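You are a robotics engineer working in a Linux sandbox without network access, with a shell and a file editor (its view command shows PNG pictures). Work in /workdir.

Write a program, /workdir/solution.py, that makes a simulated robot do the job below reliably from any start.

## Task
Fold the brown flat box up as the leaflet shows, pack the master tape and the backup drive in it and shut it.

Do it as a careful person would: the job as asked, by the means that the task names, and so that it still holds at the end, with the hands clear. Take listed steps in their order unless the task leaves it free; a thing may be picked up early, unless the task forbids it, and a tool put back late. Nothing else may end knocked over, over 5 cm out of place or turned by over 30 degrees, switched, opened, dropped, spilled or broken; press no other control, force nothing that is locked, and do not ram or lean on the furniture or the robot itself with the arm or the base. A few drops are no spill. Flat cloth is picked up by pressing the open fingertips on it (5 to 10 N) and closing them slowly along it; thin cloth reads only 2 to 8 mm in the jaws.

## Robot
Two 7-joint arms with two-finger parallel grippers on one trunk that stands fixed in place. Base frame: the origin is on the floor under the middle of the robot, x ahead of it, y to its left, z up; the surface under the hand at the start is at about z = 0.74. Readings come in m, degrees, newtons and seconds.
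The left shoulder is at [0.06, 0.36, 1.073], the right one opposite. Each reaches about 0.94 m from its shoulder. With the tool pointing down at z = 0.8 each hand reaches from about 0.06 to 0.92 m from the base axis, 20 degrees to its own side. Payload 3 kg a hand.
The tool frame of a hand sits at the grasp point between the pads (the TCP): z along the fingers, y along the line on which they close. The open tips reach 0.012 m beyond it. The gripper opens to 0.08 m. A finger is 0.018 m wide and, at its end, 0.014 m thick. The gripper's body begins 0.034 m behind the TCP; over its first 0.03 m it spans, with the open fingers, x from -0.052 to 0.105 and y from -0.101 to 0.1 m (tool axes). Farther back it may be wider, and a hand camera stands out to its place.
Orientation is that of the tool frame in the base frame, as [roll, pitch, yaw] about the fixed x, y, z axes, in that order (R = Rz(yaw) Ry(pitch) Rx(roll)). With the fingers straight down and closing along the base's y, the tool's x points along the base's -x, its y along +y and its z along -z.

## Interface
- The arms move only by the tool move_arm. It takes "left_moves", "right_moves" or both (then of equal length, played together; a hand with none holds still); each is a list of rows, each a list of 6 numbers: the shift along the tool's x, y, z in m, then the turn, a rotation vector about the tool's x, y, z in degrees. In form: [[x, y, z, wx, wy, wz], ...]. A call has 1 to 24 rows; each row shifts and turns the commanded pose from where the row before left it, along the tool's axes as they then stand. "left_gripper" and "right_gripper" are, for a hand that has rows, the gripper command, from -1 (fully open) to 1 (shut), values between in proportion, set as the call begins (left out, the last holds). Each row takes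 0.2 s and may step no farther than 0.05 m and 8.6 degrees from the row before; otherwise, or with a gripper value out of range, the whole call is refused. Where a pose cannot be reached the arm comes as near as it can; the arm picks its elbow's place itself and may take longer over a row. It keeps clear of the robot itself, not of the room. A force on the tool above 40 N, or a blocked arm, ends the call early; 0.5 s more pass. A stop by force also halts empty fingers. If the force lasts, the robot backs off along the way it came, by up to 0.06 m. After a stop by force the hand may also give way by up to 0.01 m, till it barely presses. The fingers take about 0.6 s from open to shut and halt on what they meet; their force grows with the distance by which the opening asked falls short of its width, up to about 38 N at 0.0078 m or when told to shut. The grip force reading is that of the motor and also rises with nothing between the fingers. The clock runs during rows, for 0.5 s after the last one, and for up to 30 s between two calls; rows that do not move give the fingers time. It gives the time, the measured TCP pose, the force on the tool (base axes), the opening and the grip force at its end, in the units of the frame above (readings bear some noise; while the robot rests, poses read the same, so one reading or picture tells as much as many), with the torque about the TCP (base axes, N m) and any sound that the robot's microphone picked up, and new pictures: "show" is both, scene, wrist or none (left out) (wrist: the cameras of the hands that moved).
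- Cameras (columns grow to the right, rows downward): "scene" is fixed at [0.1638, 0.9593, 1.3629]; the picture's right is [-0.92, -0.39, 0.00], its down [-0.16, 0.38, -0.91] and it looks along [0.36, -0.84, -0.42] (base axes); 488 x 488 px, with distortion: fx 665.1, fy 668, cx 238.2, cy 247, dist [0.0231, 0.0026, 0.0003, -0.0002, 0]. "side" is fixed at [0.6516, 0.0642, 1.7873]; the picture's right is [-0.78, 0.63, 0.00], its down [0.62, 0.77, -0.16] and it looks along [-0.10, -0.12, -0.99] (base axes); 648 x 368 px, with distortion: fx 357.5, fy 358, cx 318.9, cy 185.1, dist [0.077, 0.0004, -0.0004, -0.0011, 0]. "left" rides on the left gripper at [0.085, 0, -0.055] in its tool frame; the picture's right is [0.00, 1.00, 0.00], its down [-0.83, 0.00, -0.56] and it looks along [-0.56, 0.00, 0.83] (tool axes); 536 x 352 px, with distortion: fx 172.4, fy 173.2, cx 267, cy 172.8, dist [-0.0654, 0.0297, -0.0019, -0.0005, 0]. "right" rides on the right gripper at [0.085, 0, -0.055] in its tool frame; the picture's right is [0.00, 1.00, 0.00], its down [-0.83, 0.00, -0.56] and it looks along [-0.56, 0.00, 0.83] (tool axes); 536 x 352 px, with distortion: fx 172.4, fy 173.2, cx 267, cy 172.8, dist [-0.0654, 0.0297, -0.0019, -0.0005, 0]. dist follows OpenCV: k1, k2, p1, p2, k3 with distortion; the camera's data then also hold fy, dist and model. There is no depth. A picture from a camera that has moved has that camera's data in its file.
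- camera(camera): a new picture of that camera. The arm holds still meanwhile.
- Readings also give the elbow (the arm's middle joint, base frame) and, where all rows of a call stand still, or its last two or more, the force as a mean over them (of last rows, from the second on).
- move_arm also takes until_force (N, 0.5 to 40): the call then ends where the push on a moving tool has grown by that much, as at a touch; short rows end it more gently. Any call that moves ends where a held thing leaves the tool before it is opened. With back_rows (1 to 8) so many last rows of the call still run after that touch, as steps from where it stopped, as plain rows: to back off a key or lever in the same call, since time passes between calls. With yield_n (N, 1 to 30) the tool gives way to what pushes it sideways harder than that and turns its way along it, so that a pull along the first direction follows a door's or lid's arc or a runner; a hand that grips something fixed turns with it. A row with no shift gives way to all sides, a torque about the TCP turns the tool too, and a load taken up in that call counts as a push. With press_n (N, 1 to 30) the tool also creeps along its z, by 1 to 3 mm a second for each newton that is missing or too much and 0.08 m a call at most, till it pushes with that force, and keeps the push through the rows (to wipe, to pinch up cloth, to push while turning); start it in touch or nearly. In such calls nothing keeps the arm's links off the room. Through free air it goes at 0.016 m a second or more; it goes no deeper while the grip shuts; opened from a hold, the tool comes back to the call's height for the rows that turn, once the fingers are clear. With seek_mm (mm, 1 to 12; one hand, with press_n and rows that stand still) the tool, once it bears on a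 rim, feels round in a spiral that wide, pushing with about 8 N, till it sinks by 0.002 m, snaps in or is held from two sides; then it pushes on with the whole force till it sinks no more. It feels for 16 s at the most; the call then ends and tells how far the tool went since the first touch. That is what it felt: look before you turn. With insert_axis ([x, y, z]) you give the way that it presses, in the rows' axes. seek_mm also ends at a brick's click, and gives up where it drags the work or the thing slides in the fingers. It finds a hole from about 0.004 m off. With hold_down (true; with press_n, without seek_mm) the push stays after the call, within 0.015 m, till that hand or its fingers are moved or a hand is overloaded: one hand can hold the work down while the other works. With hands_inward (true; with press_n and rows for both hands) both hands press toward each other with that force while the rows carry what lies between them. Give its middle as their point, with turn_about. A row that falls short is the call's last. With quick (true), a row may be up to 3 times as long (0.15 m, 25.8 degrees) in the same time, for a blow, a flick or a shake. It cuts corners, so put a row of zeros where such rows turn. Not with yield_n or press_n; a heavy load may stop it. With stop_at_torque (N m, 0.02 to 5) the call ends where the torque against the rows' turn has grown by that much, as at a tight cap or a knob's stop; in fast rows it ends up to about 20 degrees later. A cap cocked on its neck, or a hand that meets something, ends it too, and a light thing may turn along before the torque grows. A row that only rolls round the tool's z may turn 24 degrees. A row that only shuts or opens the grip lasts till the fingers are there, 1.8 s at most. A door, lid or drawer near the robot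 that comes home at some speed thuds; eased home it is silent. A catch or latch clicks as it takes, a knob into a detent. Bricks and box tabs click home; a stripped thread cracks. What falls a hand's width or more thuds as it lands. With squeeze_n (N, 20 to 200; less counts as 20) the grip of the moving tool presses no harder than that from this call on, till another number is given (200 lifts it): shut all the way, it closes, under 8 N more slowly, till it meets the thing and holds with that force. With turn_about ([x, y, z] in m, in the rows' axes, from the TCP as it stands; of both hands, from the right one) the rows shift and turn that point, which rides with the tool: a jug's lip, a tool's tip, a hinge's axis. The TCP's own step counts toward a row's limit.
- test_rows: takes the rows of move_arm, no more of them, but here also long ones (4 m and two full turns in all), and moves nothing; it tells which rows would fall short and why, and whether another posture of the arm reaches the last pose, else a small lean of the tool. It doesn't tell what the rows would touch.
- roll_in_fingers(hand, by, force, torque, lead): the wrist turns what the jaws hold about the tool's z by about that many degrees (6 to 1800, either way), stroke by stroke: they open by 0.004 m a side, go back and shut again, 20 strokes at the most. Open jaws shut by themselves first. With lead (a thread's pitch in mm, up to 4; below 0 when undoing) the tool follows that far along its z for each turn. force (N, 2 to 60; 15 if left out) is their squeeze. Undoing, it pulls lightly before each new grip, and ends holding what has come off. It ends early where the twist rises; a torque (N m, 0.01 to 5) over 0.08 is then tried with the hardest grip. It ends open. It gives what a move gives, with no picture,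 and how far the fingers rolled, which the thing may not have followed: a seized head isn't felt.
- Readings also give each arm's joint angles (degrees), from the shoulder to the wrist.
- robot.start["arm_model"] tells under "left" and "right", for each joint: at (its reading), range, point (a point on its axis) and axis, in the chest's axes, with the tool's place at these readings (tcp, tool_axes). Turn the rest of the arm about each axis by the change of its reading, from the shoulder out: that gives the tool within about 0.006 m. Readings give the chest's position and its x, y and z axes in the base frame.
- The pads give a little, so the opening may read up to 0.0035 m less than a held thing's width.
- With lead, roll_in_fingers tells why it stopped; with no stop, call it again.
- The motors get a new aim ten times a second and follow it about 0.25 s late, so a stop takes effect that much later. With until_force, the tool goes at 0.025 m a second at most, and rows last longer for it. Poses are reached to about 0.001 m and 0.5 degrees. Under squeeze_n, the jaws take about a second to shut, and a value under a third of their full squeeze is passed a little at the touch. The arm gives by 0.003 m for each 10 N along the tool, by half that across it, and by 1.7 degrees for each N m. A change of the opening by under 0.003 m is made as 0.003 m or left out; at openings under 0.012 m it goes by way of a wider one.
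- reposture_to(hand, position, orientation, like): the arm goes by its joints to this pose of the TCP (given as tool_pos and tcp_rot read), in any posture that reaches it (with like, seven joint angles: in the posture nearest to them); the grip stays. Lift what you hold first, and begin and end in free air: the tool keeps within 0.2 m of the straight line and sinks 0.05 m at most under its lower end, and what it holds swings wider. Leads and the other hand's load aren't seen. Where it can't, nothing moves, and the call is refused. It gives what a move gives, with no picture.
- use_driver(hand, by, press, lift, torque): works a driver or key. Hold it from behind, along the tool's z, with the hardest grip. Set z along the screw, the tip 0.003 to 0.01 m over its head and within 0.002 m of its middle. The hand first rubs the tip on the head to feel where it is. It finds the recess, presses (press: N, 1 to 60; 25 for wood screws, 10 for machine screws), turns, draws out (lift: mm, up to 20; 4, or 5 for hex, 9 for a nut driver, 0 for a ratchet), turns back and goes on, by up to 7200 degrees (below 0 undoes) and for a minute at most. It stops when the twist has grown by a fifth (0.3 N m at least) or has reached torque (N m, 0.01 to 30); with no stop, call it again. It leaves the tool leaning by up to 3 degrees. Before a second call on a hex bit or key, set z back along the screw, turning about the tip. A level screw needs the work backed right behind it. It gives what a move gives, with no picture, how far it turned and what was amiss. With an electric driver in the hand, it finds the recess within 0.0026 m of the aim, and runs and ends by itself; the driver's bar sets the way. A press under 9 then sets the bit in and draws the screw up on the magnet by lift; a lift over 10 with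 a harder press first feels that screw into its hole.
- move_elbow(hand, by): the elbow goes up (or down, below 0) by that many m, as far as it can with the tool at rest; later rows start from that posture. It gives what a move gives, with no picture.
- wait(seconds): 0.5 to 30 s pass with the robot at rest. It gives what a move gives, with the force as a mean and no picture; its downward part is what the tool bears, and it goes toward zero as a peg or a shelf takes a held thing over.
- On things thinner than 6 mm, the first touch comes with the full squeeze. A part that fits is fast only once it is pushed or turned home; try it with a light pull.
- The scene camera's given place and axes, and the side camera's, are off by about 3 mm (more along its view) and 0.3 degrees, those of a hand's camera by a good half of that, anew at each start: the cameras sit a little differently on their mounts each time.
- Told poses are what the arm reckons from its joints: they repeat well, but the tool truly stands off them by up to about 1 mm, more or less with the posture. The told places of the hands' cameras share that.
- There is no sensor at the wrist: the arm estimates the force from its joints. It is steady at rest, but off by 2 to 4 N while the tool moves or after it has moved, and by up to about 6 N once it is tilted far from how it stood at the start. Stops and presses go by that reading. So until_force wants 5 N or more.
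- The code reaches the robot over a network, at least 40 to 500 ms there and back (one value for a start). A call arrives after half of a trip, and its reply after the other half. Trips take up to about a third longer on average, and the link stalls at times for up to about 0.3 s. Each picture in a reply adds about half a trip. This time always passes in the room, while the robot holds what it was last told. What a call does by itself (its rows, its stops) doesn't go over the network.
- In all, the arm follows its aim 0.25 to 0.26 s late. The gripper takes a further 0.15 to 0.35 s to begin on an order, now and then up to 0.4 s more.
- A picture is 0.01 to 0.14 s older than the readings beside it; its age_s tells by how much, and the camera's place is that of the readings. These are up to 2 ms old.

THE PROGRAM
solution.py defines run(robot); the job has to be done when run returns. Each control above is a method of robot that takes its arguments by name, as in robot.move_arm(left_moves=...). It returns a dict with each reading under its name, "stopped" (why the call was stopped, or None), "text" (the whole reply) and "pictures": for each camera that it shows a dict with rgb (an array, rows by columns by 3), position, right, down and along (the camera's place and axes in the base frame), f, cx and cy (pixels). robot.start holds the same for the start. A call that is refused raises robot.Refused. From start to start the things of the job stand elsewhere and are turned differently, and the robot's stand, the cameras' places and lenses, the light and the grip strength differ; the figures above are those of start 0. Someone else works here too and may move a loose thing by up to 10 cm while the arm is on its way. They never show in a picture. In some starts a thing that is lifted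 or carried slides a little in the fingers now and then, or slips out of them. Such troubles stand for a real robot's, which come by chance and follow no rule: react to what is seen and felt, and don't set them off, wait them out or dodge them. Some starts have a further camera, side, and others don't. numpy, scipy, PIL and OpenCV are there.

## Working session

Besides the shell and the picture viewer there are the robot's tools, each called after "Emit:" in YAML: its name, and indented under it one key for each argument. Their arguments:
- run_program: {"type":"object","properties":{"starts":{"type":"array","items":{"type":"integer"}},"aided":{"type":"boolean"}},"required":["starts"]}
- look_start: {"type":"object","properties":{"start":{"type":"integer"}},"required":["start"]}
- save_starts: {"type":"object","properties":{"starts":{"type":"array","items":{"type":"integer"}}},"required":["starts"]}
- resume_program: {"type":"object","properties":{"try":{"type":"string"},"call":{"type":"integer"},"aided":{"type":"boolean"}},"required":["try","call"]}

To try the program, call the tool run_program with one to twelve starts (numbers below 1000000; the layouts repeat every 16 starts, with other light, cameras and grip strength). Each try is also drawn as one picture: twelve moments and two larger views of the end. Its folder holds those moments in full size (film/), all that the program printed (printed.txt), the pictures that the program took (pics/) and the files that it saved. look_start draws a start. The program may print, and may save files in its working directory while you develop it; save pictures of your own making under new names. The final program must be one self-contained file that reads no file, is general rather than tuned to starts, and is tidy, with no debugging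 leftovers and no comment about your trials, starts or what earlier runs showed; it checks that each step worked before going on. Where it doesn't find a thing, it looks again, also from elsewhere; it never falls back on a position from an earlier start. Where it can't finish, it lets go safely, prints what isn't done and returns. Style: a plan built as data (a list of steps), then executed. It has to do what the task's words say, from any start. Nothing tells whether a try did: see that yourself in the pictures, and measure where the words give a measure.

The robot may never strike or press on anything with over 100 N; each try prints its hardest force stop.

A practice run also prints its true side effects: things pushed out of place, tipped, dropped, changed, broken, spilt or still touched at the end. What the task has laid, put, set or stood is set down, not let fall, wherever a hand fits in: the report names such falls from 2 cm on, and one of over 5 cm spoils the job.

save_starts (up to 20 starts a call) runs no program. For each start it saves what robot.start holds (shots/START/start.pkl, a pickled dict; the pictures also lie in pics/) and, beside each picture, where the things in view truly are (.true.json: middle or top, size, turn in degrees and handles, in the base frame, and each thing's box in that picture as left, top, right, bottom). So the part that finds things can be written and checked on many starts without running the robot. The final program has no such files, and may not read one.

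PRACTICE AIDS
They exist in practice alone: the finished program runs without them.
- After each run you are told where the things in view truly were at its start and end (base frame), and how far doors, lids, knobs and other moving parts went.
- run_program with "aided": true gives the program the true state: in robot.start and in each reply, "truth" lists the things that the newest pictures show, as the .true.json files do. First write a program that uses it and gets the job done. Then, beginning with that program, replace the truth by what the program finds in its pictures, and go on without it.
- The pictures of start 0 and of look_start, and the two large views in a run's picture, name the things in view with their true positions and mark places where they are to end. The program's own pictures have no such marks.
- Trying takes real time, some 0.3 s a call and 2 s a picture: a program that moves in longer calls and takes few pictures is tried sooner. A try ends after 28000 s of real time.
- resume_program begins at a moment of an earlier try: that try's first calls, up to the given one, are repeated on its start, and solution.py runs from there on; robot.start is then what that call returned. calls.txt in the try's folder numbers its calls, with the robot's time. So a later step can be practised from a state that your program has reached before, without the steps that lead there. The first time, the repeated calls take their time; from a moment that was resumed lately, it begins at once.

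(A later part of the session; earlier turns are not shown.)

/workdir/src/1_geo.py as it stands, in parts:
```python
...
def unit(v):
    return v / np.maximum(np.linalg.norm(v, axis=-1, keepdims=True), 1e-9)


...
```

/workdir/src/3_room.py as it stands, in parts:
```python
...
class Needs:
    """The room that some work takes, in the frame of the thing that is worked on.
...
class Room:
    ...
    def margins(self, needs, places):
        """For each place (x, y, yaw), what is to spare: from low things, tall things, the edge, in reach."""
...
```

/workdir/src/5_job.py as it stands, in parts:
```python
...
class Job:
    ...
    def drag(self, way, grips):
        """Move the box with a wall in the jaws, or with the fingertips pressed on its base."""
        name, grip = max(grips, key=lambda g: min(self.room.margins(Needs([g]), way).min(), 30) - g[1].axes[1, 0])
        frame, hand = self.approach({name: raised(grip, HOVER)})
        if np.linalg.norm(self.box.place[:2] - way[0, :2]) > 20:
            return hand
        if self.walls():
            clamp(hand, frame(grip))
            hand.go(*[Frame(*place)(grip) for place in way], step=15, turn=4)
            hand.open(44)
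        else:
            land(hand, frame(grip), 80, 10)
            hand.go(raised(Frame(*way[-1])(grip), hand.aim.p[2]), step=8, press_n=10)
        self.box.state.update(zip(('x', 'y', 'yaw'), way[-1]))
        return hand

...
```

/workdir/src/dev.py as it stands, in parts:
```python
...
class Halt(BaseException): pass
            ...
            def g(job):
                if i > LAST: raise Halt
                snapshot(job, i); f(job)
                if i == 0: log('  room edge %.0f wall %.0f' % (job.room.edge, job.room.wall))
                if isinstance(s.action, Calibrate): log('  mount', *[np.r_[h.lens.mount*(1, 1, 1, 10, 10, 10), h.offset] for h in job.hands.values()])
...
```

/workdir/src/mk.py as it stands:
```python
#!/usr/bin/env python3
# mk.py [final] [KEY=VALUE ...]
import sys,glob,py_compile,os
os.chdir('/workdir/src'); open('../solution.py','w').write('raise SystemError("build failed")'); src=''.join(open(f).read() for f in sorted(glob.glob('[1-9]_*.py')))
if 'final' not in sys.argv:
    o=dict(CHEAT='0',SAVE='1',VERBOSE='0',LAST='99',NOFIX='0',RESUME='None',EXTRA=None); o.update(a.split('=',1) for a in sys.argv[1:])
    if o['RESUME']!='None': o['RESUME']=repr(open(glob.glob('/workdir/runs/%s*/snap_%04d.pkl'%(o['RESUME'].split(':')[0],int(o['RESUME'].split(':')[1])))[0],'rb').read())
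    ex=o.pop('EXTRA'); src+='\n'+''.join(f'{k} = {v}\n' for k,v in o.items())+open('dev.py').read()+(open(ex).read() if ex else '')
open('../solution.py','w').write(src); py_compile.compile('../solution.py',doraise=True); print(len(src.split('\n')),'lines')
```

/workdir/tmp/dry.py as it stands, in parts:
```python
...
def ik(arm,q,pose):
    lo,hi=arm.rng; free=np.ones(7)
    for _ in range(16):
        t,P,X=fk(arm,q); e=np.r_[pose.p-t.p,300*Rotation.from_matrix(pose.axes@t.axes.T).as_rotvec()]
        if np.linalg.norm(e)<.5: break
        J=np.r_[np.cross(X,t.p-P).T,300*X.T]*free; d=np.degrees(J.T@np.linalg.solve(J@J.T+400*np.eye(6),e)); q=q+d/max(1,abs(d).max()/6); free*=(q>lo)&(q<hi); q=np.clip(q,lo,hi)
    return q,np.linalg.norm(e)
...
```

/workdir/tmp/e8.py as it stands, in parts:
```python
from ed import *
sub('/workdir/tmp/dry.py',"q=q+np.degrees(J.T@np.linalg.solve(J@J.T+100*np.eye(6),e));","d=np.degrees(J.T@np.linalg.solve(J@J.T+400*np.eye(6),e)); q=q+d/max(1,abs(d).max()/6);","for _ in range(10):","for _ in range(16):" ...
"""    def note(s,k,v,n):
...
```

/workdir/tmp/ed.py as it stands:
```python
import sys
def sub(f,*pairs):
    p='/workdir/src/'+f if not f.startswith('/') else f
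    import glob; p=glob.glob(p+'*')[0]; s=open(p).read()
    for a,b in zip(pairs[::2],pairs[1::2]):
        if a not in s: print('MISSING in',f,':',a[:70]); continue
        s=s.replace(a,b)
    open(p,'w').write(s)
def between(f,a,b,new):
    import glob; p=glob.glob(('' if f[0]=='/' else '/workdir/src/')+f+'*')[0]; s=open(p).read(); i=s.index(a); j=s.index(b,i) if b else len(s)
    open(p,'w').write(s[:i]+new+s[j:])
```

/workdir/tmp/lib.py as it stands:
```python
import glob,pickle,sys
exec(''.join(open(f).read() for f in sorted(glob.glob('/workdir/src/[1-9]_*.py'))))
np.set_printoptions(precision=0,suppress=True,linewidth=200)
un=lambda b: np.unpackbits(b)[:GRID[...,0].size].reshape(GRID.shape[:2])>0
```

```bash
cd /workdir/tmp; cat > e1.py <<'E'
from ed import *
sub('5_',"        name, grip = max(grips, key=lambda g: min(self.room.margins(Needs([g]), way).min(), 30) - g[1].axes[1, 0])\n",
"""        def ease(grip):
            return np.minimum(self.room.margins(Needs([grip]), way).min(0), (15, 15, 15, 99)) @ (3, 3, 3, 1)

        name, grip = max(grips, key=ease)
""")
sub('/workdir/tmp/dry.py',"J=np.r_[np.cross(X,t.p-P).T,300*X.T]*free; d=np.degrees(J.T@np.linalg.solve(J@J.T+400*np.eye(6),e))",
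"tg=unit(np.cross(P[5]-P[0],P[3]-P[0])); ln=P[5]-P[0]; k=(P[3]-P[0])@ln/(ln@ln); sw=(np.cross(X,P[3]-P)@tg)*(np.arange(7)<3)-k*(np.cross(X,P[5]-P)@tg)*(np.arange(7)<4); J=np.r_[np.cross(X,t.p-P).T,300*X.T,[sw*.15]]*free; d=np.degrees(J.T@np.linalg.solve(J@J.T+400*np.eye(7),np.r_[e,0]))")
E
python3 e1.py; python3 dry.py -v | cut -c1-200 | grep -v "^ *$" | uniq
```

```text
0 n380 4>580,2,-83 16>508,4,-60
1 n429 4>426,5,-124 8>520,-8,-75 16>436,-20,-65 22>484,4,-50
2 n411 9>532,-32,-85 16>508,-8,-60
     21:ik-6l[355, 23, 68, 202, 0, 0, -41, 99, 83, 139, -101, 92, 119]
3 n454 6>459,-69,-102 9>520,-56,-84 16>448,-116,-59 22>520,-80,-40
     3~:tall-6l[330, 200, 330, 90, 0, 0, -48, -18, 72, 163, -4, 51, -59]
     21:ik-4l[338, 19, 68, 210, 0, 0, 164, -31, -122, 144, -56, 31, 119]
4 n436 8>520,4,-75 16>436,-20,-65 22>484,4,-50
     10:ik-2l[453, 76, 62, 195, -21, -6, 17, 21, 17, 138, -77, 22, 119]
5 n404 4>562,39,-92 13>544,4,-85 16>496,-20,-60 (22:T-3)
6 n379 13>544,-20,-85 16>508,4,-60
7 n407 10>544,4,-84 16>508,4,-59
8 n427 4>425,-17,-88 9>544,-32,-85 16>448,-68,-70 20>496,-20,-55
     3:low-6l[732, 57, 32, 88, 0, 0, -5, 68, 43, 73, -48, 58, -47]
     21:ik-13l[338, 82, 66, 206, 0, 0, -55, 99, 80, 149, -102, 92, 119]
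9 n450 4>523,-80,153 4>440,-140,-84 9>520,-56,-85 16>448,-116,-60 22>520,-80,-40
     3:tall-6l[369, 253, 44, 150, 0, 0, -34, 16, 38, 162, -60, 11, 32]
     21:ik-11l[338, 9, 68, 200, 0, 0, 141, -99, -97, 139, -100, 92, 119]
10 n445 4>491,110,-105 11>520,4,-75 16>436,4,-65 22>484,4,-50
     18:leaf7r[663, -21, 24, 295, 6, -14, -15, 69, 52, 88, -46, 49, -68]
11 n425 4>531,31,-88 16>508,4,-60
12 n419 9>520,-56,-75 16>436,-56,-65 22>508,-32,-45
13 n415 9>568,-44,-85 16>460,-116,-65 22>532,-68,-50
```

```bash
cd /workdir/tmp; python3 -c "
from ed import *
sub('6_','(0, 20, 0, 60)','(0, 20, 0, 99)')"; python3 dry.py -v 2 3 8 9| cut -c1-200 | grep -v "^ *$" | uniq; ls ../runs/101_start10/snap* | tail -8; cd ../src; ./mk.py RESUME=101_start10:808
```

```text
2 n409 9>532,-32,-85 16>508,-8,-60
     21:ik-6l[355, 23, 68, 202, 0, 0, -41, 99, 83, 139, -101, 92, 119]
3 n454 6>459,-69,-102 9>520,-56,-84 16>448,-116,-59 22>520,-80,-40
     3~:tall-6l[330, 200, 330, 90, 0, 0, -48, -18, 72, 163, -4, 51, -59]
     21:ik-4l[338, 19, 68, 210, 0, 0, 164, -31, -122, 144, -56, 31, 119]
8 n428 4>425,-17,-88 9>544,-32,-85 16>448,-68,-70 20>496,-20,-55
     3:low-6l[732, 57, 32, 88, 0, 0, -5, 68, 43, 73, -48, 58, -47]
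9 n450 4>523,-80,153 4>440,-140,-84 9>520,-56,-85 16>448,-116,-60 22>520,-80,-40
     3:tall-6l[369, 253, 44, 150, 0, 0, -34, 16, 38, 162, -60, 11, 32]
     21:ik-11l[338, 9, 68, 200, 0, 0, 141, -99, -97, 139, -100, 92, 119]
../runs/101_start10/snap_0740.pkl
../runs/101_start10/snap_0764.pkl
../runs/101_start10/snap_0788.pkl
../runs/101_start10/snap_0808.pkl
../runs/101_start10/snap_0824.pkl
../runs/101_start10/snap_0840.pkl
../runs/101_start10/snap_0857.pkl
../runs/101_start10/snap_0875.pkl
1766 lines
```

Emit:
resume_program:
  try: "101_start10"
  call: 808
  aided: true

```text
start 10: the program ran to its end; ended at 1876 s after 90 calls; force stops 5, the hardest at 40 N; side effects: none; picture: runs/103_start10/film.png
truly, at the start (base frame, m): brown flat box middle [0.53, -0.04, 0.741], turned -106.0 degrees; master tape middle [0.394, 0.157, 0.748], turned 11.0 degrees; brown flat box inside top [0.531, -0.041, 0.743], turned -106.0 degrees; backup drive middle [0.562, 0.208, 0.749], turned 60.0 degrees; leaflet middle [0.63, -0.42, 0.873], turned -98.0 degrees; brown strip knob middle [0.468, 0.326, 0.749], turned -80.0 degrees; orange fader cap middle [0.468, 0.378, 0.748], turned -105.0 degrees; white strip knob middle [0.528, 0.378, 0.749], turned -65.0 degrees; brown flat box right back ear middle [0.594, -0.171, 0.741], turned to 0.0 degrees (shut 90.0, open 0.0); purple strip knob middle [0.408, 0.378, 0.749], turned -110.0 degrees; yellow key cap middle [0.528, 0.326, 0.747], turned -78.0 degrees; brown flat box right lid wing middle [0.689, -0.189, 0.741], turned to 0.0 degrees (shut 90.0, open 0.0); red key cap middle [0.468, 0.43, 0.747], turned -78.0 degrees; green strip knob middle [0.528, 0.43, 0.749], turned -45.0 degrees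; brown strip knob middle [0.408, 0.43, 0.749], turned -125.0 degrees; brown flat box back wall middle [0.624, -0.068, 0.741], turned to -0.0 degrees (shut 90.0, open 0.0)
truly, at the end (base frame, m): brown flat box middle [0.484, -0.032, 0.741], turned -45.0 degrees; master tape middle [0.451, -0.004, 0.751], turned 45.0 degrees; brown flat box inside top [0.485, -0.031, 0.743], turned -45.0 degrees; backup drive middle [0.504, -0.055, 0.752], turned -135.0 degrees; purple strip knob middle [0.408, 0.378, 0.749], turned -110.0 degrees; red key cap middle [0.468, 0.43, 0.747], turned -78.0 degrees; orange fader cap middle [0.468, 0.378, 0.748], turned -105.0 degrees; leaflet middle [0.63, -0.42, 0.873], turned -98.0 degrees; brown strip knob middle [0.468, 0.326, 0.749], turned -80.0 degrees; green strip knob middle [0.528, 0.43, 0.749], turned -45.0 degrees; white strip knob middle [0.528, 0.378, 0.749], turned -65.0 degrees; yellow key cap middle [0.528, 0.326, 0.747], turned -78.0 degrees; channel strip plinth middle [0.463, 0.69, 0.782], turned -90.0 degrees; brown flat box right front ear middle [0.474, -0.126, 0.763], turned to 89.6 degrees (shut 90.0, open 0.0)
truly, parts that move: brown flat box right back ear turns from 90 (shut) to 0 (open) degrees: 0 at the start, -78.8 to 160.7 on the way, 89.4 at the end; brown flat box right lid wing turns from 90 (shut) to 0 (open) degrees: 0 at the start, 0 to 172 on the way, 96.3 at the end; brown flat box back wall turns from 90 (shut) to 0 (open) degrees: -0 at the start, -0.7 to 90.6 on the way, 87.3 at the end; brown flat box lid turns from 90 (shut) to 0 (open) degrees: 0 at the start, -0.2 to 95.4 on the way, 95.4 at the end; brown flat box right side turns from 90 (shut) to 0 (open) degrees: 0 at the start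, 0 to 161.7 on the way, 90.2 at the end; brown flat box lid flap turns from 90 (shut) to 0 (open) degrees: 0 at the start, 0 to 115.2 on the way, 83.2 at the end; brown flat box left front ear turns from 90 (shut) to 0 (open) degrees: -0 at the start, -78.9 to 159.7 on the way, 89.6 at the end; brown flat box right front ear turns from 90 (shut) to 0 (open) degrees: -0 at the start, -78.9 to 158.7 on the way, 89.6 at the end
the box is done
```

```bash
cd /workdir; ls; ls runs | tail -5; wc -l src/*.py; cat src/mk.py; cat L
```

```text
L
__pycache__
dev
pics
rooms
runs
shots
solution.py
src
start0
tmp
101_start0
101_start10
101_start12
102_start10
103_start10
  233 src/1_geo.py
  202 src/2_see.py
  145 src/3_room.py
  200 src/4_arm.py
  291 src/5_job.py
  482 src/6_act.py
   87 src/7_plan.py
  118 src/dev.py
    9 src/mk.py
   15 src/tr.py
    9 src/tr2.py
    5 src/x.py
   23 src/y.py
 1819 total
#!/usr/bin/env python3
# mk.py [final] [KEY=VALUE ...]
import sys,glob,py_compile,os
os.chdir('/workdir/src'); open('../solution.py','w').write('raise SystemError("build failed")'); src=''.join(open(f).read() for f in sorted(glob.glob('[1-9]_*.py')))
if 'final' not in sys.argv:
    o=dict(CHEAT='0',SAVE='1',VERBOSE='0',LAST='99',NOFIX='0',RESUME='None',EXTRA=None); o.update(a.split('=',1) for a in sys.argv[1:])
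    if o['RESUME']!='None': o['RESUME']=repr(open(glob.glob('/workdir/runs/%s*/snap_%04d.pkl'%(o['RESUME'].split(':')[0],int(o['RESUME'].split(':')[1])))[0],'rb').read())
    ex=o.pop('EXTRA'); src+='\n'+''.join(f'{k} = {v}\n' for k,v in o.items())+open('dev.py').read()+(open(ex).read() if ex else '')
open('../solution.py','w').write(src); py_compile.compile('../solution.py',doraise=True); print(len(src.split('\n')),'lines')
#!/bin/bash
# L [from-call] : newest log(s)
r=$(ls runs | tail -1 | cut -c1-3); for d in runs/${R:-$r}_start${S:-*}; do echo "== $d"; awk -v a=${1:-0} '$1+0>=a || $1 !~ /^[0-9]+$/' $d/log.txt | sed 's/  */ /g; s/\[ /[/g; s/\. / /g; s/\.\]/]/g' | cut -c1-${W:-170} | grep -E "${G:-.}"; done
```

View /workdir/runs/103_start10/film.png

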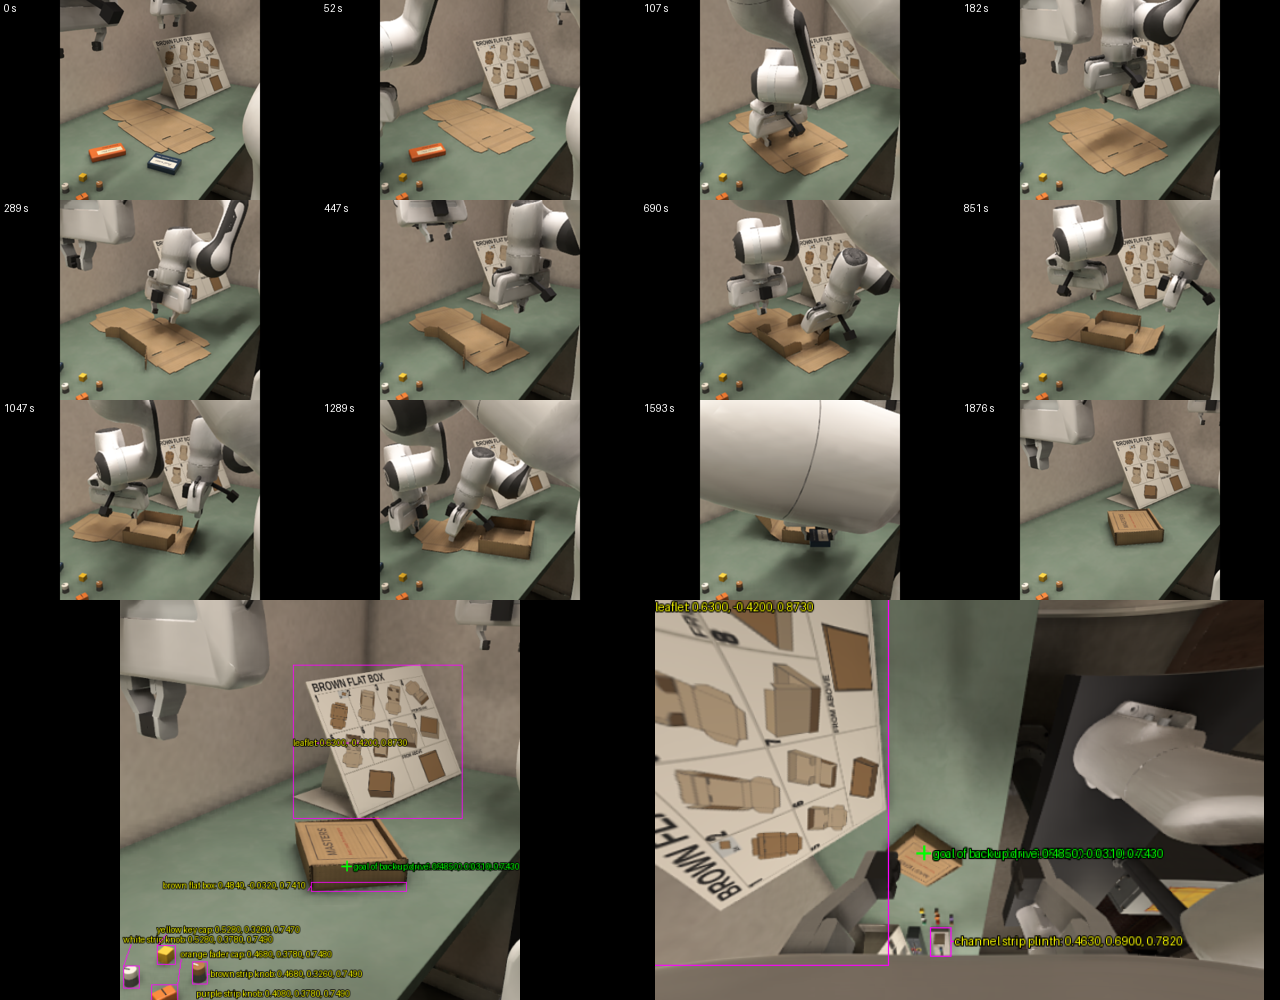

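```bash
cd /workdir/src; cat 1_geo.py 2_see.py
```

```text
"""Fold a flat mailer box, pack a master tape and a backup drive in it and shut it.

Lengths are in mm, angles in degrees, forces in N. Places are in the robot's axes, with heights counted
from the table. The box's frame has its origin under the middle of the base, x across the box and y
towards the lid.
"""
import itertools
import math
from collections import Counter, namedtuple
from contextlib import suppress

import cv2
import numpy as np
from scipy.optimize import least_squares
from scipy.spatial.transform import Rotation


class Trouble(Exception):
    """A move or a look did not go as planned."""


class Slipped(Trouble):
    """What the jaws held has left them."""


# ---------------------------------------------------------------------------------------- geometry

UP = np.array([0.0, 0.0, 1.0])
TIP = (0, 0, 12)      # tool frame: the middle of the finger ends
TOE = (-9, 0, 12)     # their edge on the far side from the camera
HEEL = (9, 0, 12)     # their edge on the camera's side


def vec(*values):
    return np.array(values, float)


def sin(angle):
    return np.sin(np.radians(angle))


def cos(angle):
    return np.cos(np.radians(angle))


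def heading(angle):
    return vec(cos(angle), sin(angle), 0)


def wrap(angle):
    return (angle + 180) % 360 - 180


def unit(v):
    return v / np.maximum(np.linalg.norm(v, axis=-1, keepdims=True), 1e-9)


def rotation(rotvec):
    return Rotation.from_rotvec(rotvec, degrees=True).as_matrix()


def tool_axes(facing, lean=(0, 0)):
    """Fingers down, the camera on the side `facing`, the wrist leaning towards +x and +y by `lean`."""
    return rotation([-lean[1], lean[0], 0]) @ rotation(UP * facing) @ np.diag([1.0, -1, -1])


def tool_angles(axes, middle):
    """The inverse of tool_axes, as [facing, lean x, lean y], with facing within 180 of `middle`."""
    up = -axes[:, 2]
    lean = unit(up[:2]) * math.degrees(math.atan2(math.hypot(up[0], up[1]), up[2]))
    x = rotation([lean[1], -lean[0], 0]) @ axes[:, 0]
    return vec(middle + wrap(math.degrees(math.atan2(x[1], x[0])) - middle), *lean)


Pose = namedtuple('Pose', 'p axes')


def stance(point, facing, lean=(0, 0), at=TIP):
    """The pose of the tool that puts its point `at` on `point`."""
    axes = tool_axes(facing, lean[:2])
    return Pose(vec(*point) - axes @ at, axes)


def raised(pose, z):
    return Pose(vec(pose.p[0], pose.p[1], z), pose.axes)


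class Frame:
    """A place on the table. Called with a pose in its own axes, it gives that pose in the robot's."""

    def __init__(self, x, y, yaw, z=0):
        self.origin, self.axes = vec(x, y, z), rotation(UP * yaw)

    def __call__(self, pose):
        return Pose(self.origin + self.axes @ pose.p, self.axes @ pose.axes)

    def local(self, pose):
        return Pose(self.axes.T @ (pose.p - self.origin), self.axes.T @ pose.axes)


# ------------------------------------------------------------------------------------------ things

# A panel leaves its parent in the direction `out`, at a crease that lies `hinge` from the origin in
# that direction. Its outline is convex and is given as it lies in the flat blank.
Panel = namedtuple('Panel', 'parent out hinge outline')


def both_sides(*half):
    return list(half) + [(-x, y) for x, y in reversed(half)]


def box_panels():
    panels = {
        'base': Panel(None, 0, 0, both_sides((86.5, -76.5), (86.5, 76.5))),
        'front wall': Panel('base', -90, 76.5, both_sides((86, -119), (86, -76.5))),
        'wall top': Panel('front wall', -90, 119, both_sides((83, -126), (83, -119))),
        'inner wall': Panel('wall top', -90, 126, both_sides((80.5, -167.5), (82.5, -126))),
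        'back wall': Panel('base', 90, 76.5, both_sides((86, 76.5), (86, 119.5))),
        'lid': Panel('back wall', 90, 119.5, both_sides((82.3, 119.5), (82.3, 262.5))),
        'flap': Panel('lid', 90, 262.5, both_sides((77, 262.5), (66, 296.5))),
    }
    side = [(86.5, -73), (129.5, -73), (129.5, 73), (86.5, 73)]
    front_ear = [(89, -73), (89, -128), (117, -128), (127, -109), (127, -73)]
    back_ear = [(89, 73), (127, 73), (127, 103), (118, 122), (89, 122)]
    wing = [(82.3, 123), (92, 127), (100, 135), (116, 161), (116, 245), (82.3, 257)]
    for name, sign, out in (('left', -1, 180), ('right', 1, 0)):
        panels[f'{name} side'] = Panel('base', out, 86.5, np.multiply(side, (sign, 1)))
        panels[f'{name} front ear'] = Panel(f'{name} side', -90, 73, np.multiply(front_ear, (sign, 1)))
        panels[f'{name} back ear'] = Panel(f'{name} side', 90, 73, np.multiply(back_ear, (sign, 1)))
        panels[f'{name} wing'] = Panel('lid', out, 82.3, np.multiply(wing, (sign, 1)))
    return panels


PANELS = box_panels()

# Colours are log(red / green), log(blue / green) and log brightness, less those of the table.
TABLE, CARD = vec(0, 0, 0), vec(0.31, -0.165, 0.05)
ORANGE, BLUE, LABEL = vec(0.74, -0.45, -0.1), vec(0.02, 0.2, -0.3), vec(0.12, 0.1, 0.5)
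SHADED_CARD, GREY = vec(0.45, -0.28, -0.7), vec(0.15, 0.03, -0.3)
COLOURS = np.array([TABLE, CARD, SHADED_CARD, ORANGE, BLUE, LABEL, GREY])

Goods = namedtuple('Goods', 'length width height colour')
GOODS = {'master tape': Goods(80, 56, 17, BLUE), 'backup drive': Goods(100, 50, 18, ORANGE)}


class Thing:
    """A tree of flat panels. Its state is a dict of x, y, yaw, z and the angle of each crease."""

    def __init__(self, name, panels, thickness, colour, shows):
        self.name, self.panels, self.thickness, self.colour = name, panels, thickness, colour
        self.shows = vec(*shows)  # how much each of COLOURS speaks for this thing
        self.names = list(panels)
        self.state = dict.fromkeys(['x', 'y', 'yaw', 'z'] + self.names[1:], 0.0)
        self.corners, faces, samples = [], [], []
        for index, panel in enumerate(panels.values()):
            ring = np.c_[panel.outline, np.zeros(len(panel.outline))]
            self.corners.append(np.r_[ring, ring + UP * thickness])
            planes = [(*UP, thickness), (*-UP, 0)]
            for a, b in zip(ring, np.roll(ring, -1, 0)):
                normal = unit(np.cross(b - a, UP))
                normal *= np.sign(normal @ (a - ring.mean(0)))
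                planes.append((*normal, normal @ a))
                count = max(1, round(np.linalg.norm(b - a) / 6))
                samples += [(index, *(a + (b - a) * (i + 0.5) / count + UP * z), *unit(b - a))
                            for i in range(count) for z in (0, thickness)]
            faces.append(planes + planes[:1] * (8 - len(planes)))
        self.faces, samples = np.array(faces), np.array(samples)
        self.owner, self.points, self.tangents = samples[:, 0].astype(int), samples[:, 1:4], samples[:, 4:]

    @property
    def place(self):
        return vec(self.state['x'], self.state['y'], self.state['yaw'])

    @property
    def frame(self):
        return Frame(*self.place, self.state['z'])

    def placed(self, state):
        """The axes and the shift that take each panel from the flat blank to where it is."""
        frame = Frame(state['x'], state['y'], state['yaw'], state['z'])
        moves = [(frame.axes, frame.origin)]
        for name in self.names[1:]:
            panel = self.panels[name]
            axes, shift = moves[self.names.index(panel.parent)]
            fold = rotation(heading(panel.out - 90) * state[name])
            hinge = heading(panel.out) * panel.hinge + UP * self.thickness / 2
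            moves.append((axes @ fold, shift + axes @ (hinge - fold @ hinge)))
        return np.array([m[0] for m in moves]), np.array([m[1] for m in moves])

    def rim(self, state, which=slice(None)):
        """Points along the edges of the panels, and the direction of the edge at each."""
        axes, shifts = (a[self.owner[which]] for a in self.placed(state))
        return (np.einsum('nij,nj->ni', axes, self.points[which]) + shifts,
                np.einsum('nij,nj->ni', axes, self.tangents[which]))

    def hulls(self, state):
        return [corners @ axes.T + shift for corners, axes, shift in zip(self.corners, *self.placed(state))]

    def hanging_on(self, creases):
        """For each panel, whether one of these creases moves it."""
        moved = set(creases)
        for name, panel in self.panels.items():
            if panel.parent in moved:
                moved.add(name)
        return np.array([name in moved for name in self.names])

    def cast(self, state, eye, rays, ground):
        """How far each ray gets, and the colour that it should show."""
        axes, shifts = self.placed(state)
        normals = np.einsum('pij,pfj->pfi', axes, self.faces[..., :3])
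        gaps = self.faces[..., 3] + np.einsum('pfi,pi->pf', normals, shifts - eye)
        slopes = (rays @ normals.reshape(-1, 3).T + 1e-12).reshape(len(rays), *gaps.shape)
        reach = gaps / slopes
        entries = np.where(slopes < 0, reach, -np.inf)
        depth = entries.max(2)
        depth[(depth < 0) | (depth > np.where(slopes > 0, reach, np.inf).min(2))] = np.inf
        ray, panel = np.arange(len(rays)), depth.argmin(1)
        face, depth = entries[ray, panel].argmax(1), depth[ray, panel]
        light = np.where(face < 2, 0.45 + 0.55 * np.clip(normals[panel, face, 2], 0, 1), 0.6)
        return depth, np.where(np.isfinite(depth)[:, None], self.colour + np.outer(np.log(light), UP), ground)


def new_box():
    return Thing('box', PANELS, 3, CARD, (0, 1, 1, 0.5, 0.3, 0.3, 0.2))


def new_goods(name):
    length, width, height, colour = GOODS[name]
    top = Panel(None, 0, 0, both_sides((length / 2, -width / 2), (length / 2, width / 2)))
    shows = (0, 0, 0.3, 1, 0, 0.5, 0.3) if colour is ORANGE else (0, 0, 0, 0, 1, 0.8, 0.4)
    return Thing(name, {'body': top}, height, colour, shows)


# ------------------------------------------------------------------------------------------ seeing

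CELL = 4  # the table is mapped in cells of this size, from this corner on
CORNER = vec(100, -1000)
GRID = np.stack(np.meshgrid(np.arange(100, 1150, CELL), np.arange(-1000, 800, CELL), indexing='ij'), -1)
CONTRAST = vec(2.5, 2.5, 0.8)  # hue counts for more than brightness, which shadows change


def grid_at(z):
    return np.dstack([GRID, np.full(GRID.shape[:2], z)])


def fill_hull(image, points, value=1):
    hull = cv2.convexHull(np.round(np.clip(points, -9999, 9999) * 16).astype(np.int32))
    cv2.fillConvexPoly(image, hull, value, shift=4)


class Lens:
    """What is learnt about a hand's camera: how it sits on its mount and how it shows the table."""

    def __init__(self):
        self.mount = np.zeros(6)  # a shift and a turn, in the camera's axes
        self.table_colour = None

    def colours(self, rgb):
        red, green, blue = np.log(cv2.GaussianBlur(rgb.astype(np.float32), (0, 0), 0.7) + 3).transpose(2, 0, 1)
        image = np.dstack([red - green, blue - green, (red + green) / 2])
        if self.table_colour is None:
            pixels = image.reshape(-1, 3)
            greenness = -pixels[:, :2].sum(1)
            colour = np.median(pixels[greenness > np.percentile(greenness, 85)], 0)
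            for _ in range(4):
                colour = np.median(pixels[np.linalg.norm(pixels[:, :2] - colour[:2], axis=1) < 0.08], 0)
            self.table_colour = colour
        return image - self.table_colour


class View:
    """One picture of a hand's camera. Pixels that show the hand itself are blanked."""

    def __init__(self, picture, lens, tool, opening):
        self.picture, self.lens, self.f = picture, lens, picture['f']
        self.image = lens.colours(np.asarray(picture['rgb']))
        hand = np.zeros(self.image.shape[:2], np.uint8)
        for side in (-1, 1):
            finger = [(x, side * (opening / 2 + y), z) for x in (-12, 12)
                      for y, z in ((-2, 14), (17, 14), (-2, -12), (42, -35), (8, -35))]
            fill_hull(hand, self.pixels(tool.p + finger @ tool.axes.T))
        hand[int(self.pixels(tool.p + tool.axes @ (22, 0, -33))[1]):] = 1
        smooth = cv2.GaussianBlur(self.image, (0, 0), 0.8)
        self.kinds = np.linalg.norm(smooth[:, :, None, :2] - COLOURS[:, :2], axis=3).argmin(2)
        self.blank = hand > 0
        speck = abs(smooth[..., 2] - cv2.medianBlur(smooth[..., 2].copy(), 5)) > 0.06
        self.bare = (np.linalg.norm(smooth[..., :2], axis=2) < 0.09) & ~speck & ~self.blank
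        self.image[self.blank] = np.nan

    def camera(self, mount=None):
        mount = self.lens.mount if mount is None else mount
        axes = np.array([self.picture[key] for key in ('right', 'down', 'along')]).T
        return self.picture['position'] + axes @ mount[:3], axes @ rotation(mount[3:])

    def pixels(self, points):
        eye, axes = self.camera()
        x, y, z = np.moveaxis((points - eye) @ axes, -1, 0)
        x, y = (np.clip(v / np.maximum(z, 1e-3), -9, 9) for v in (x, y))
        k1, k2, p1, p2, k3 = self.picture.get('dist', [0] * 5)
        r = x * x + y * y
        scale = 1 + r * (k1 + r * (k2 + r * k3))
        u = self.picture['cx'] + self.f * (x * scale + 2 * p1 * x * y + p2 * (r + 2 * x * x))
        v = self.picture['cy'] + self.picture.get('fy', self.f) * (y * scale + p1 * (r + 2 * y * y) + 2 * p2 * x * y)
        return np.where(((z > 0) & (r < 9))[..., None], np.stack([u, v], -1), -99).astype(np.float32)

    def sample(self, image, points):
        return cv2.remap(image, self.pixels(points), None, cv2.INTER_LINEAR, borderValue=(np.nan,) * 4)

    def likeness(self, shows, points):
        """How much the picture speaks for a thing at each point, from 0 to 1; NaN where it isn't seen."""
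        return self.sample(np.where(self.blank, np.nan, shows[self.kinds]).astype(np.float32), points)


# Edges that a view should show: which rim points, the ray to the edge that was found near each, the
# direction across it, how far off it lay in pixels, how strong it is and how much it counts.
Edges = namedtuple('Edges', 'which rays across offset strength weight')


def find_edges(thing, state, view, panels, window, ground):
    """Look for the edges of these panels within `window` pixels of where the state puts them."""
    which = np.flatnonzero(panels[thing.owner])
    points, tangents = thing.rim(state, which)
    eye, axes = view.camera()
    rays, distance = unit(points - eye), np.linalg.norm(points - eye, axis=1)
    across = unit(np.cross(tangents, rays))
    length = np.linalg.norm(view.pixels(points + 3 * tangents) - view.pixels(points - 3 * tangents), axis=1)
    near, before = thing.cast(state, eye, rays - across * 0.7 / view.f, ground)
    far, after = thing.cast(state, eye, rays + across * 0.7 / view.f, ground)
    change = (after - before) * CONTRAST
    size = np.linalg.norm(change, axis=1)
    offsets = np.arange(-window - 1, window + 1.1, 0.5)
    profile = view.sample(view.image, eye + rays[:, None] + across[:, None] * offsets[:, None] / view.f)
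    slope = np.einsum('nsk,nk->ns', profile[:, 4:] - profile[:, :-4], change * CONTRAST)
    slope, offsets = slope / np.maximum(size, 0.5)[:, None] ** 2, offsets[2:-2]
    shown = (size > 0.2) & (np.minimum(near, far) > distance - 4) & np.isfinite(slope[:, len(offsets) // 2])
    slope = np.nan_to_num(slope[shown])
    best = (slope * np.exp(-0.5 * (offsets / window) ** 2)).argmax(1)
    peak = np.maximum(slope, 1e-6) ** 3 * (abs(offsets - offsets[best, None]) < 1.6)
    offset = peak @ offsets / peak.sum(1)
    rays = rays[shown] + across[shown] * offset[:, None] / view.f
    across = unit(across[shown] - rays * (offset / view.f)[:, None])
    strength = np.clip(slope[np.arange(len(best)), best] / 0.4, 0, 1)
    weight = np.minimum(size / 0.6, 1) ** 2 * np.minimum(length / 5, 1)
    return Edges(which[shown], rays @ axes, across @ axes, offset, strength, weight[shown])


def fit(thing, state, views, spread, panels, windows, ground=TABLE, lens=None):
    """Move the keys of `spread` (and the mount of `lens`) until the edges of `panels` match the views."""
    keys = list(spread)
    start = vec(*[state[key] for key in keys], *(lens.mount if lens else ()))
    sigma = vec(*spread.values(), *((2, 2, 2, 0.2, 0.2, 0.2) if lens else ()))
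    least = vec(*[0 if key in PANELS and 'ear' not in key else -np.inf for key in keys], *[-np.inf] * 6 * bool(lens))
    values = start.copy()

    def misses(values, found):
        trial, mount = {**state, **dict(zip(keys, values))}, values[len(keys):] if lens else None
        out = []
        for view, edges in zip(views, found):
            eye, axes = view.camera(mount)
            rays = unit(thing.rim(trial, edges.which)[0] - eye) @ axes
            out.append((rays * edges.across).sum(1) * view.f)
        return np.concatenate(out)

    for window in windows:
        found = [find_edges(thing, state, view, panels, window, ground) for view in views]
        trust = np.concatenate([edges.weight * edges.strength ** 2 for edges in found])
        miss = misses(values, found)
        jacobian = np.array([misses(values + step, found) - miss for step in np.eye(len(values)) * 0.01]).T / 0.01
        step = np.zeros(len(values))
        for scale in (window, window / 2, window / 4, max(window / 8, 0.5)):
            weight = 0.4 * trust / (1 + ((miss + jacobian @ step) / scale) ** 2)
            step = -np.linalg.solve((jacobian.T * weight) @ jacobian + np.diag(sigma ** -2),
                                    (jacobian.T * weight) @ miss + (values - start) / sigma ** 2)
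        values = np.maximum(values + step, least)
        state = {**state, **dict(zip(keys, values))}
        if lens:
            lens.mount = values[len(keys):].copy()
    return state


def support(thing, state, views, panels, ground=TABLE):
    """How much edge the views bear out, and how much they should show."""
    found = [find_edges(thing, state, view, panels, 2, ground) for view in views]
    return vec(sum(edges.weight @ (edges.strength * np.exp(-(edges.offset / 2) ** 2)) for edges in found),
               sum(edges.weight.sum() for edges in found))


def search(thing, state, views, yaws, radius):
    """The state, within `radius` of the given one, whose silhouette best matches the views' colours."""
    half = int(max(np.linalg.norm(c[:, :2], axis=1).max() for c in thing.corners) / CELL) + 8
    plane, here = state['z'] + thing.thickness, vec(state['x'], state['y'])
    maps = [np.nan_to_num(view.likeness(thing.shows, grid_at(plane)) - 0.4) for view in views]
    best, top = state, -np.inf
    for yaw in yaws:
        score, hulls = 0, thing.hulls({**state, 'yaw': yaw})
        for view, seen in zip(views, maps):
            eye, shape = view.camera()[0], np.zeros((2 * half + 1,) * 2, np.uint8)
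            for hull in hulls:
                shadow = eye + (hull - eye) * ((eye[2] - plane) / np.maximum(eye[2] - hull[:, 2:], 20))
                fill_hull(shape, (shadow[:, 1::-1] - here[::-1]) / CELL + half)
            ring = cv2.dilate(shape, np.ones((7, 7), np.uint8)) - shape
            score = score + cv2.filter2D(seen, -1, shape / (shape.sum() + 1) - ring / (ring.sum() + 1))
        score[np.linalg.norm(GRID - here, axis=2) > radius] = -np.inf
        if score.max() > top:
            top, (x, y) = score.max(), GRID.reshape(-1, 2)[score.argmax()]
            best = {**state, 'x': x, 'y': y, 'yaw': yaw}
    return best


def recognise(thing, views, creases=None, radius=120, turn=24, ground=TABLE):
    """The state that the views show, and the share of its edges that they bear out.

    `creases` gives the range of each crease whose angle is in doubt.
    """
    creases, state = creases or {}, thing.state
    loose = thing.hanging_on(creases)
    everything = np.ones_like(loose)
    place = {'x': 10, 'y': 10, 'yaw': 5}

    def best(states, panels):
        return max(states, key=lambda s: support(thing, s, views, panels, ground) @ (1, -0.3))

    starts = [state, search(thing, state, views, state['yaw'] + np.arange(-turn, turn + 1, 6), radius)]
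    state = best([fit(thing, s, views, place, ~loose, (10, 6, 3, 2), ground) for s in starts], ~loose)
    if creases:
        bent = {name: 5 for name in thing.names[1:] if abs(state[name]) > 5}
        angles = {**{name: 8 for name in bent if loose[thing.names.index(name)]}, **dict.fromkeys(creases, 20)}
        tries = itertools.product(*[np.linspace(a, b, 2 + int((b - a) / 14)) for a, b in creases.values()])
        state = best([fit(thing, {**state, **dict(zip(creases, t))}, views, angles, loose, (7, 4, 2), ground)
                      for t in tries], everything)
        state = fit(thing, state, views, {**place, **bent, **angles}, everything, (4, 3, 2), ground)
    borne_out, expected = support(thing, state, views, everything, ground)
    return state, borne_out / max(expected, 12 + len(thing.points) / 60)
```

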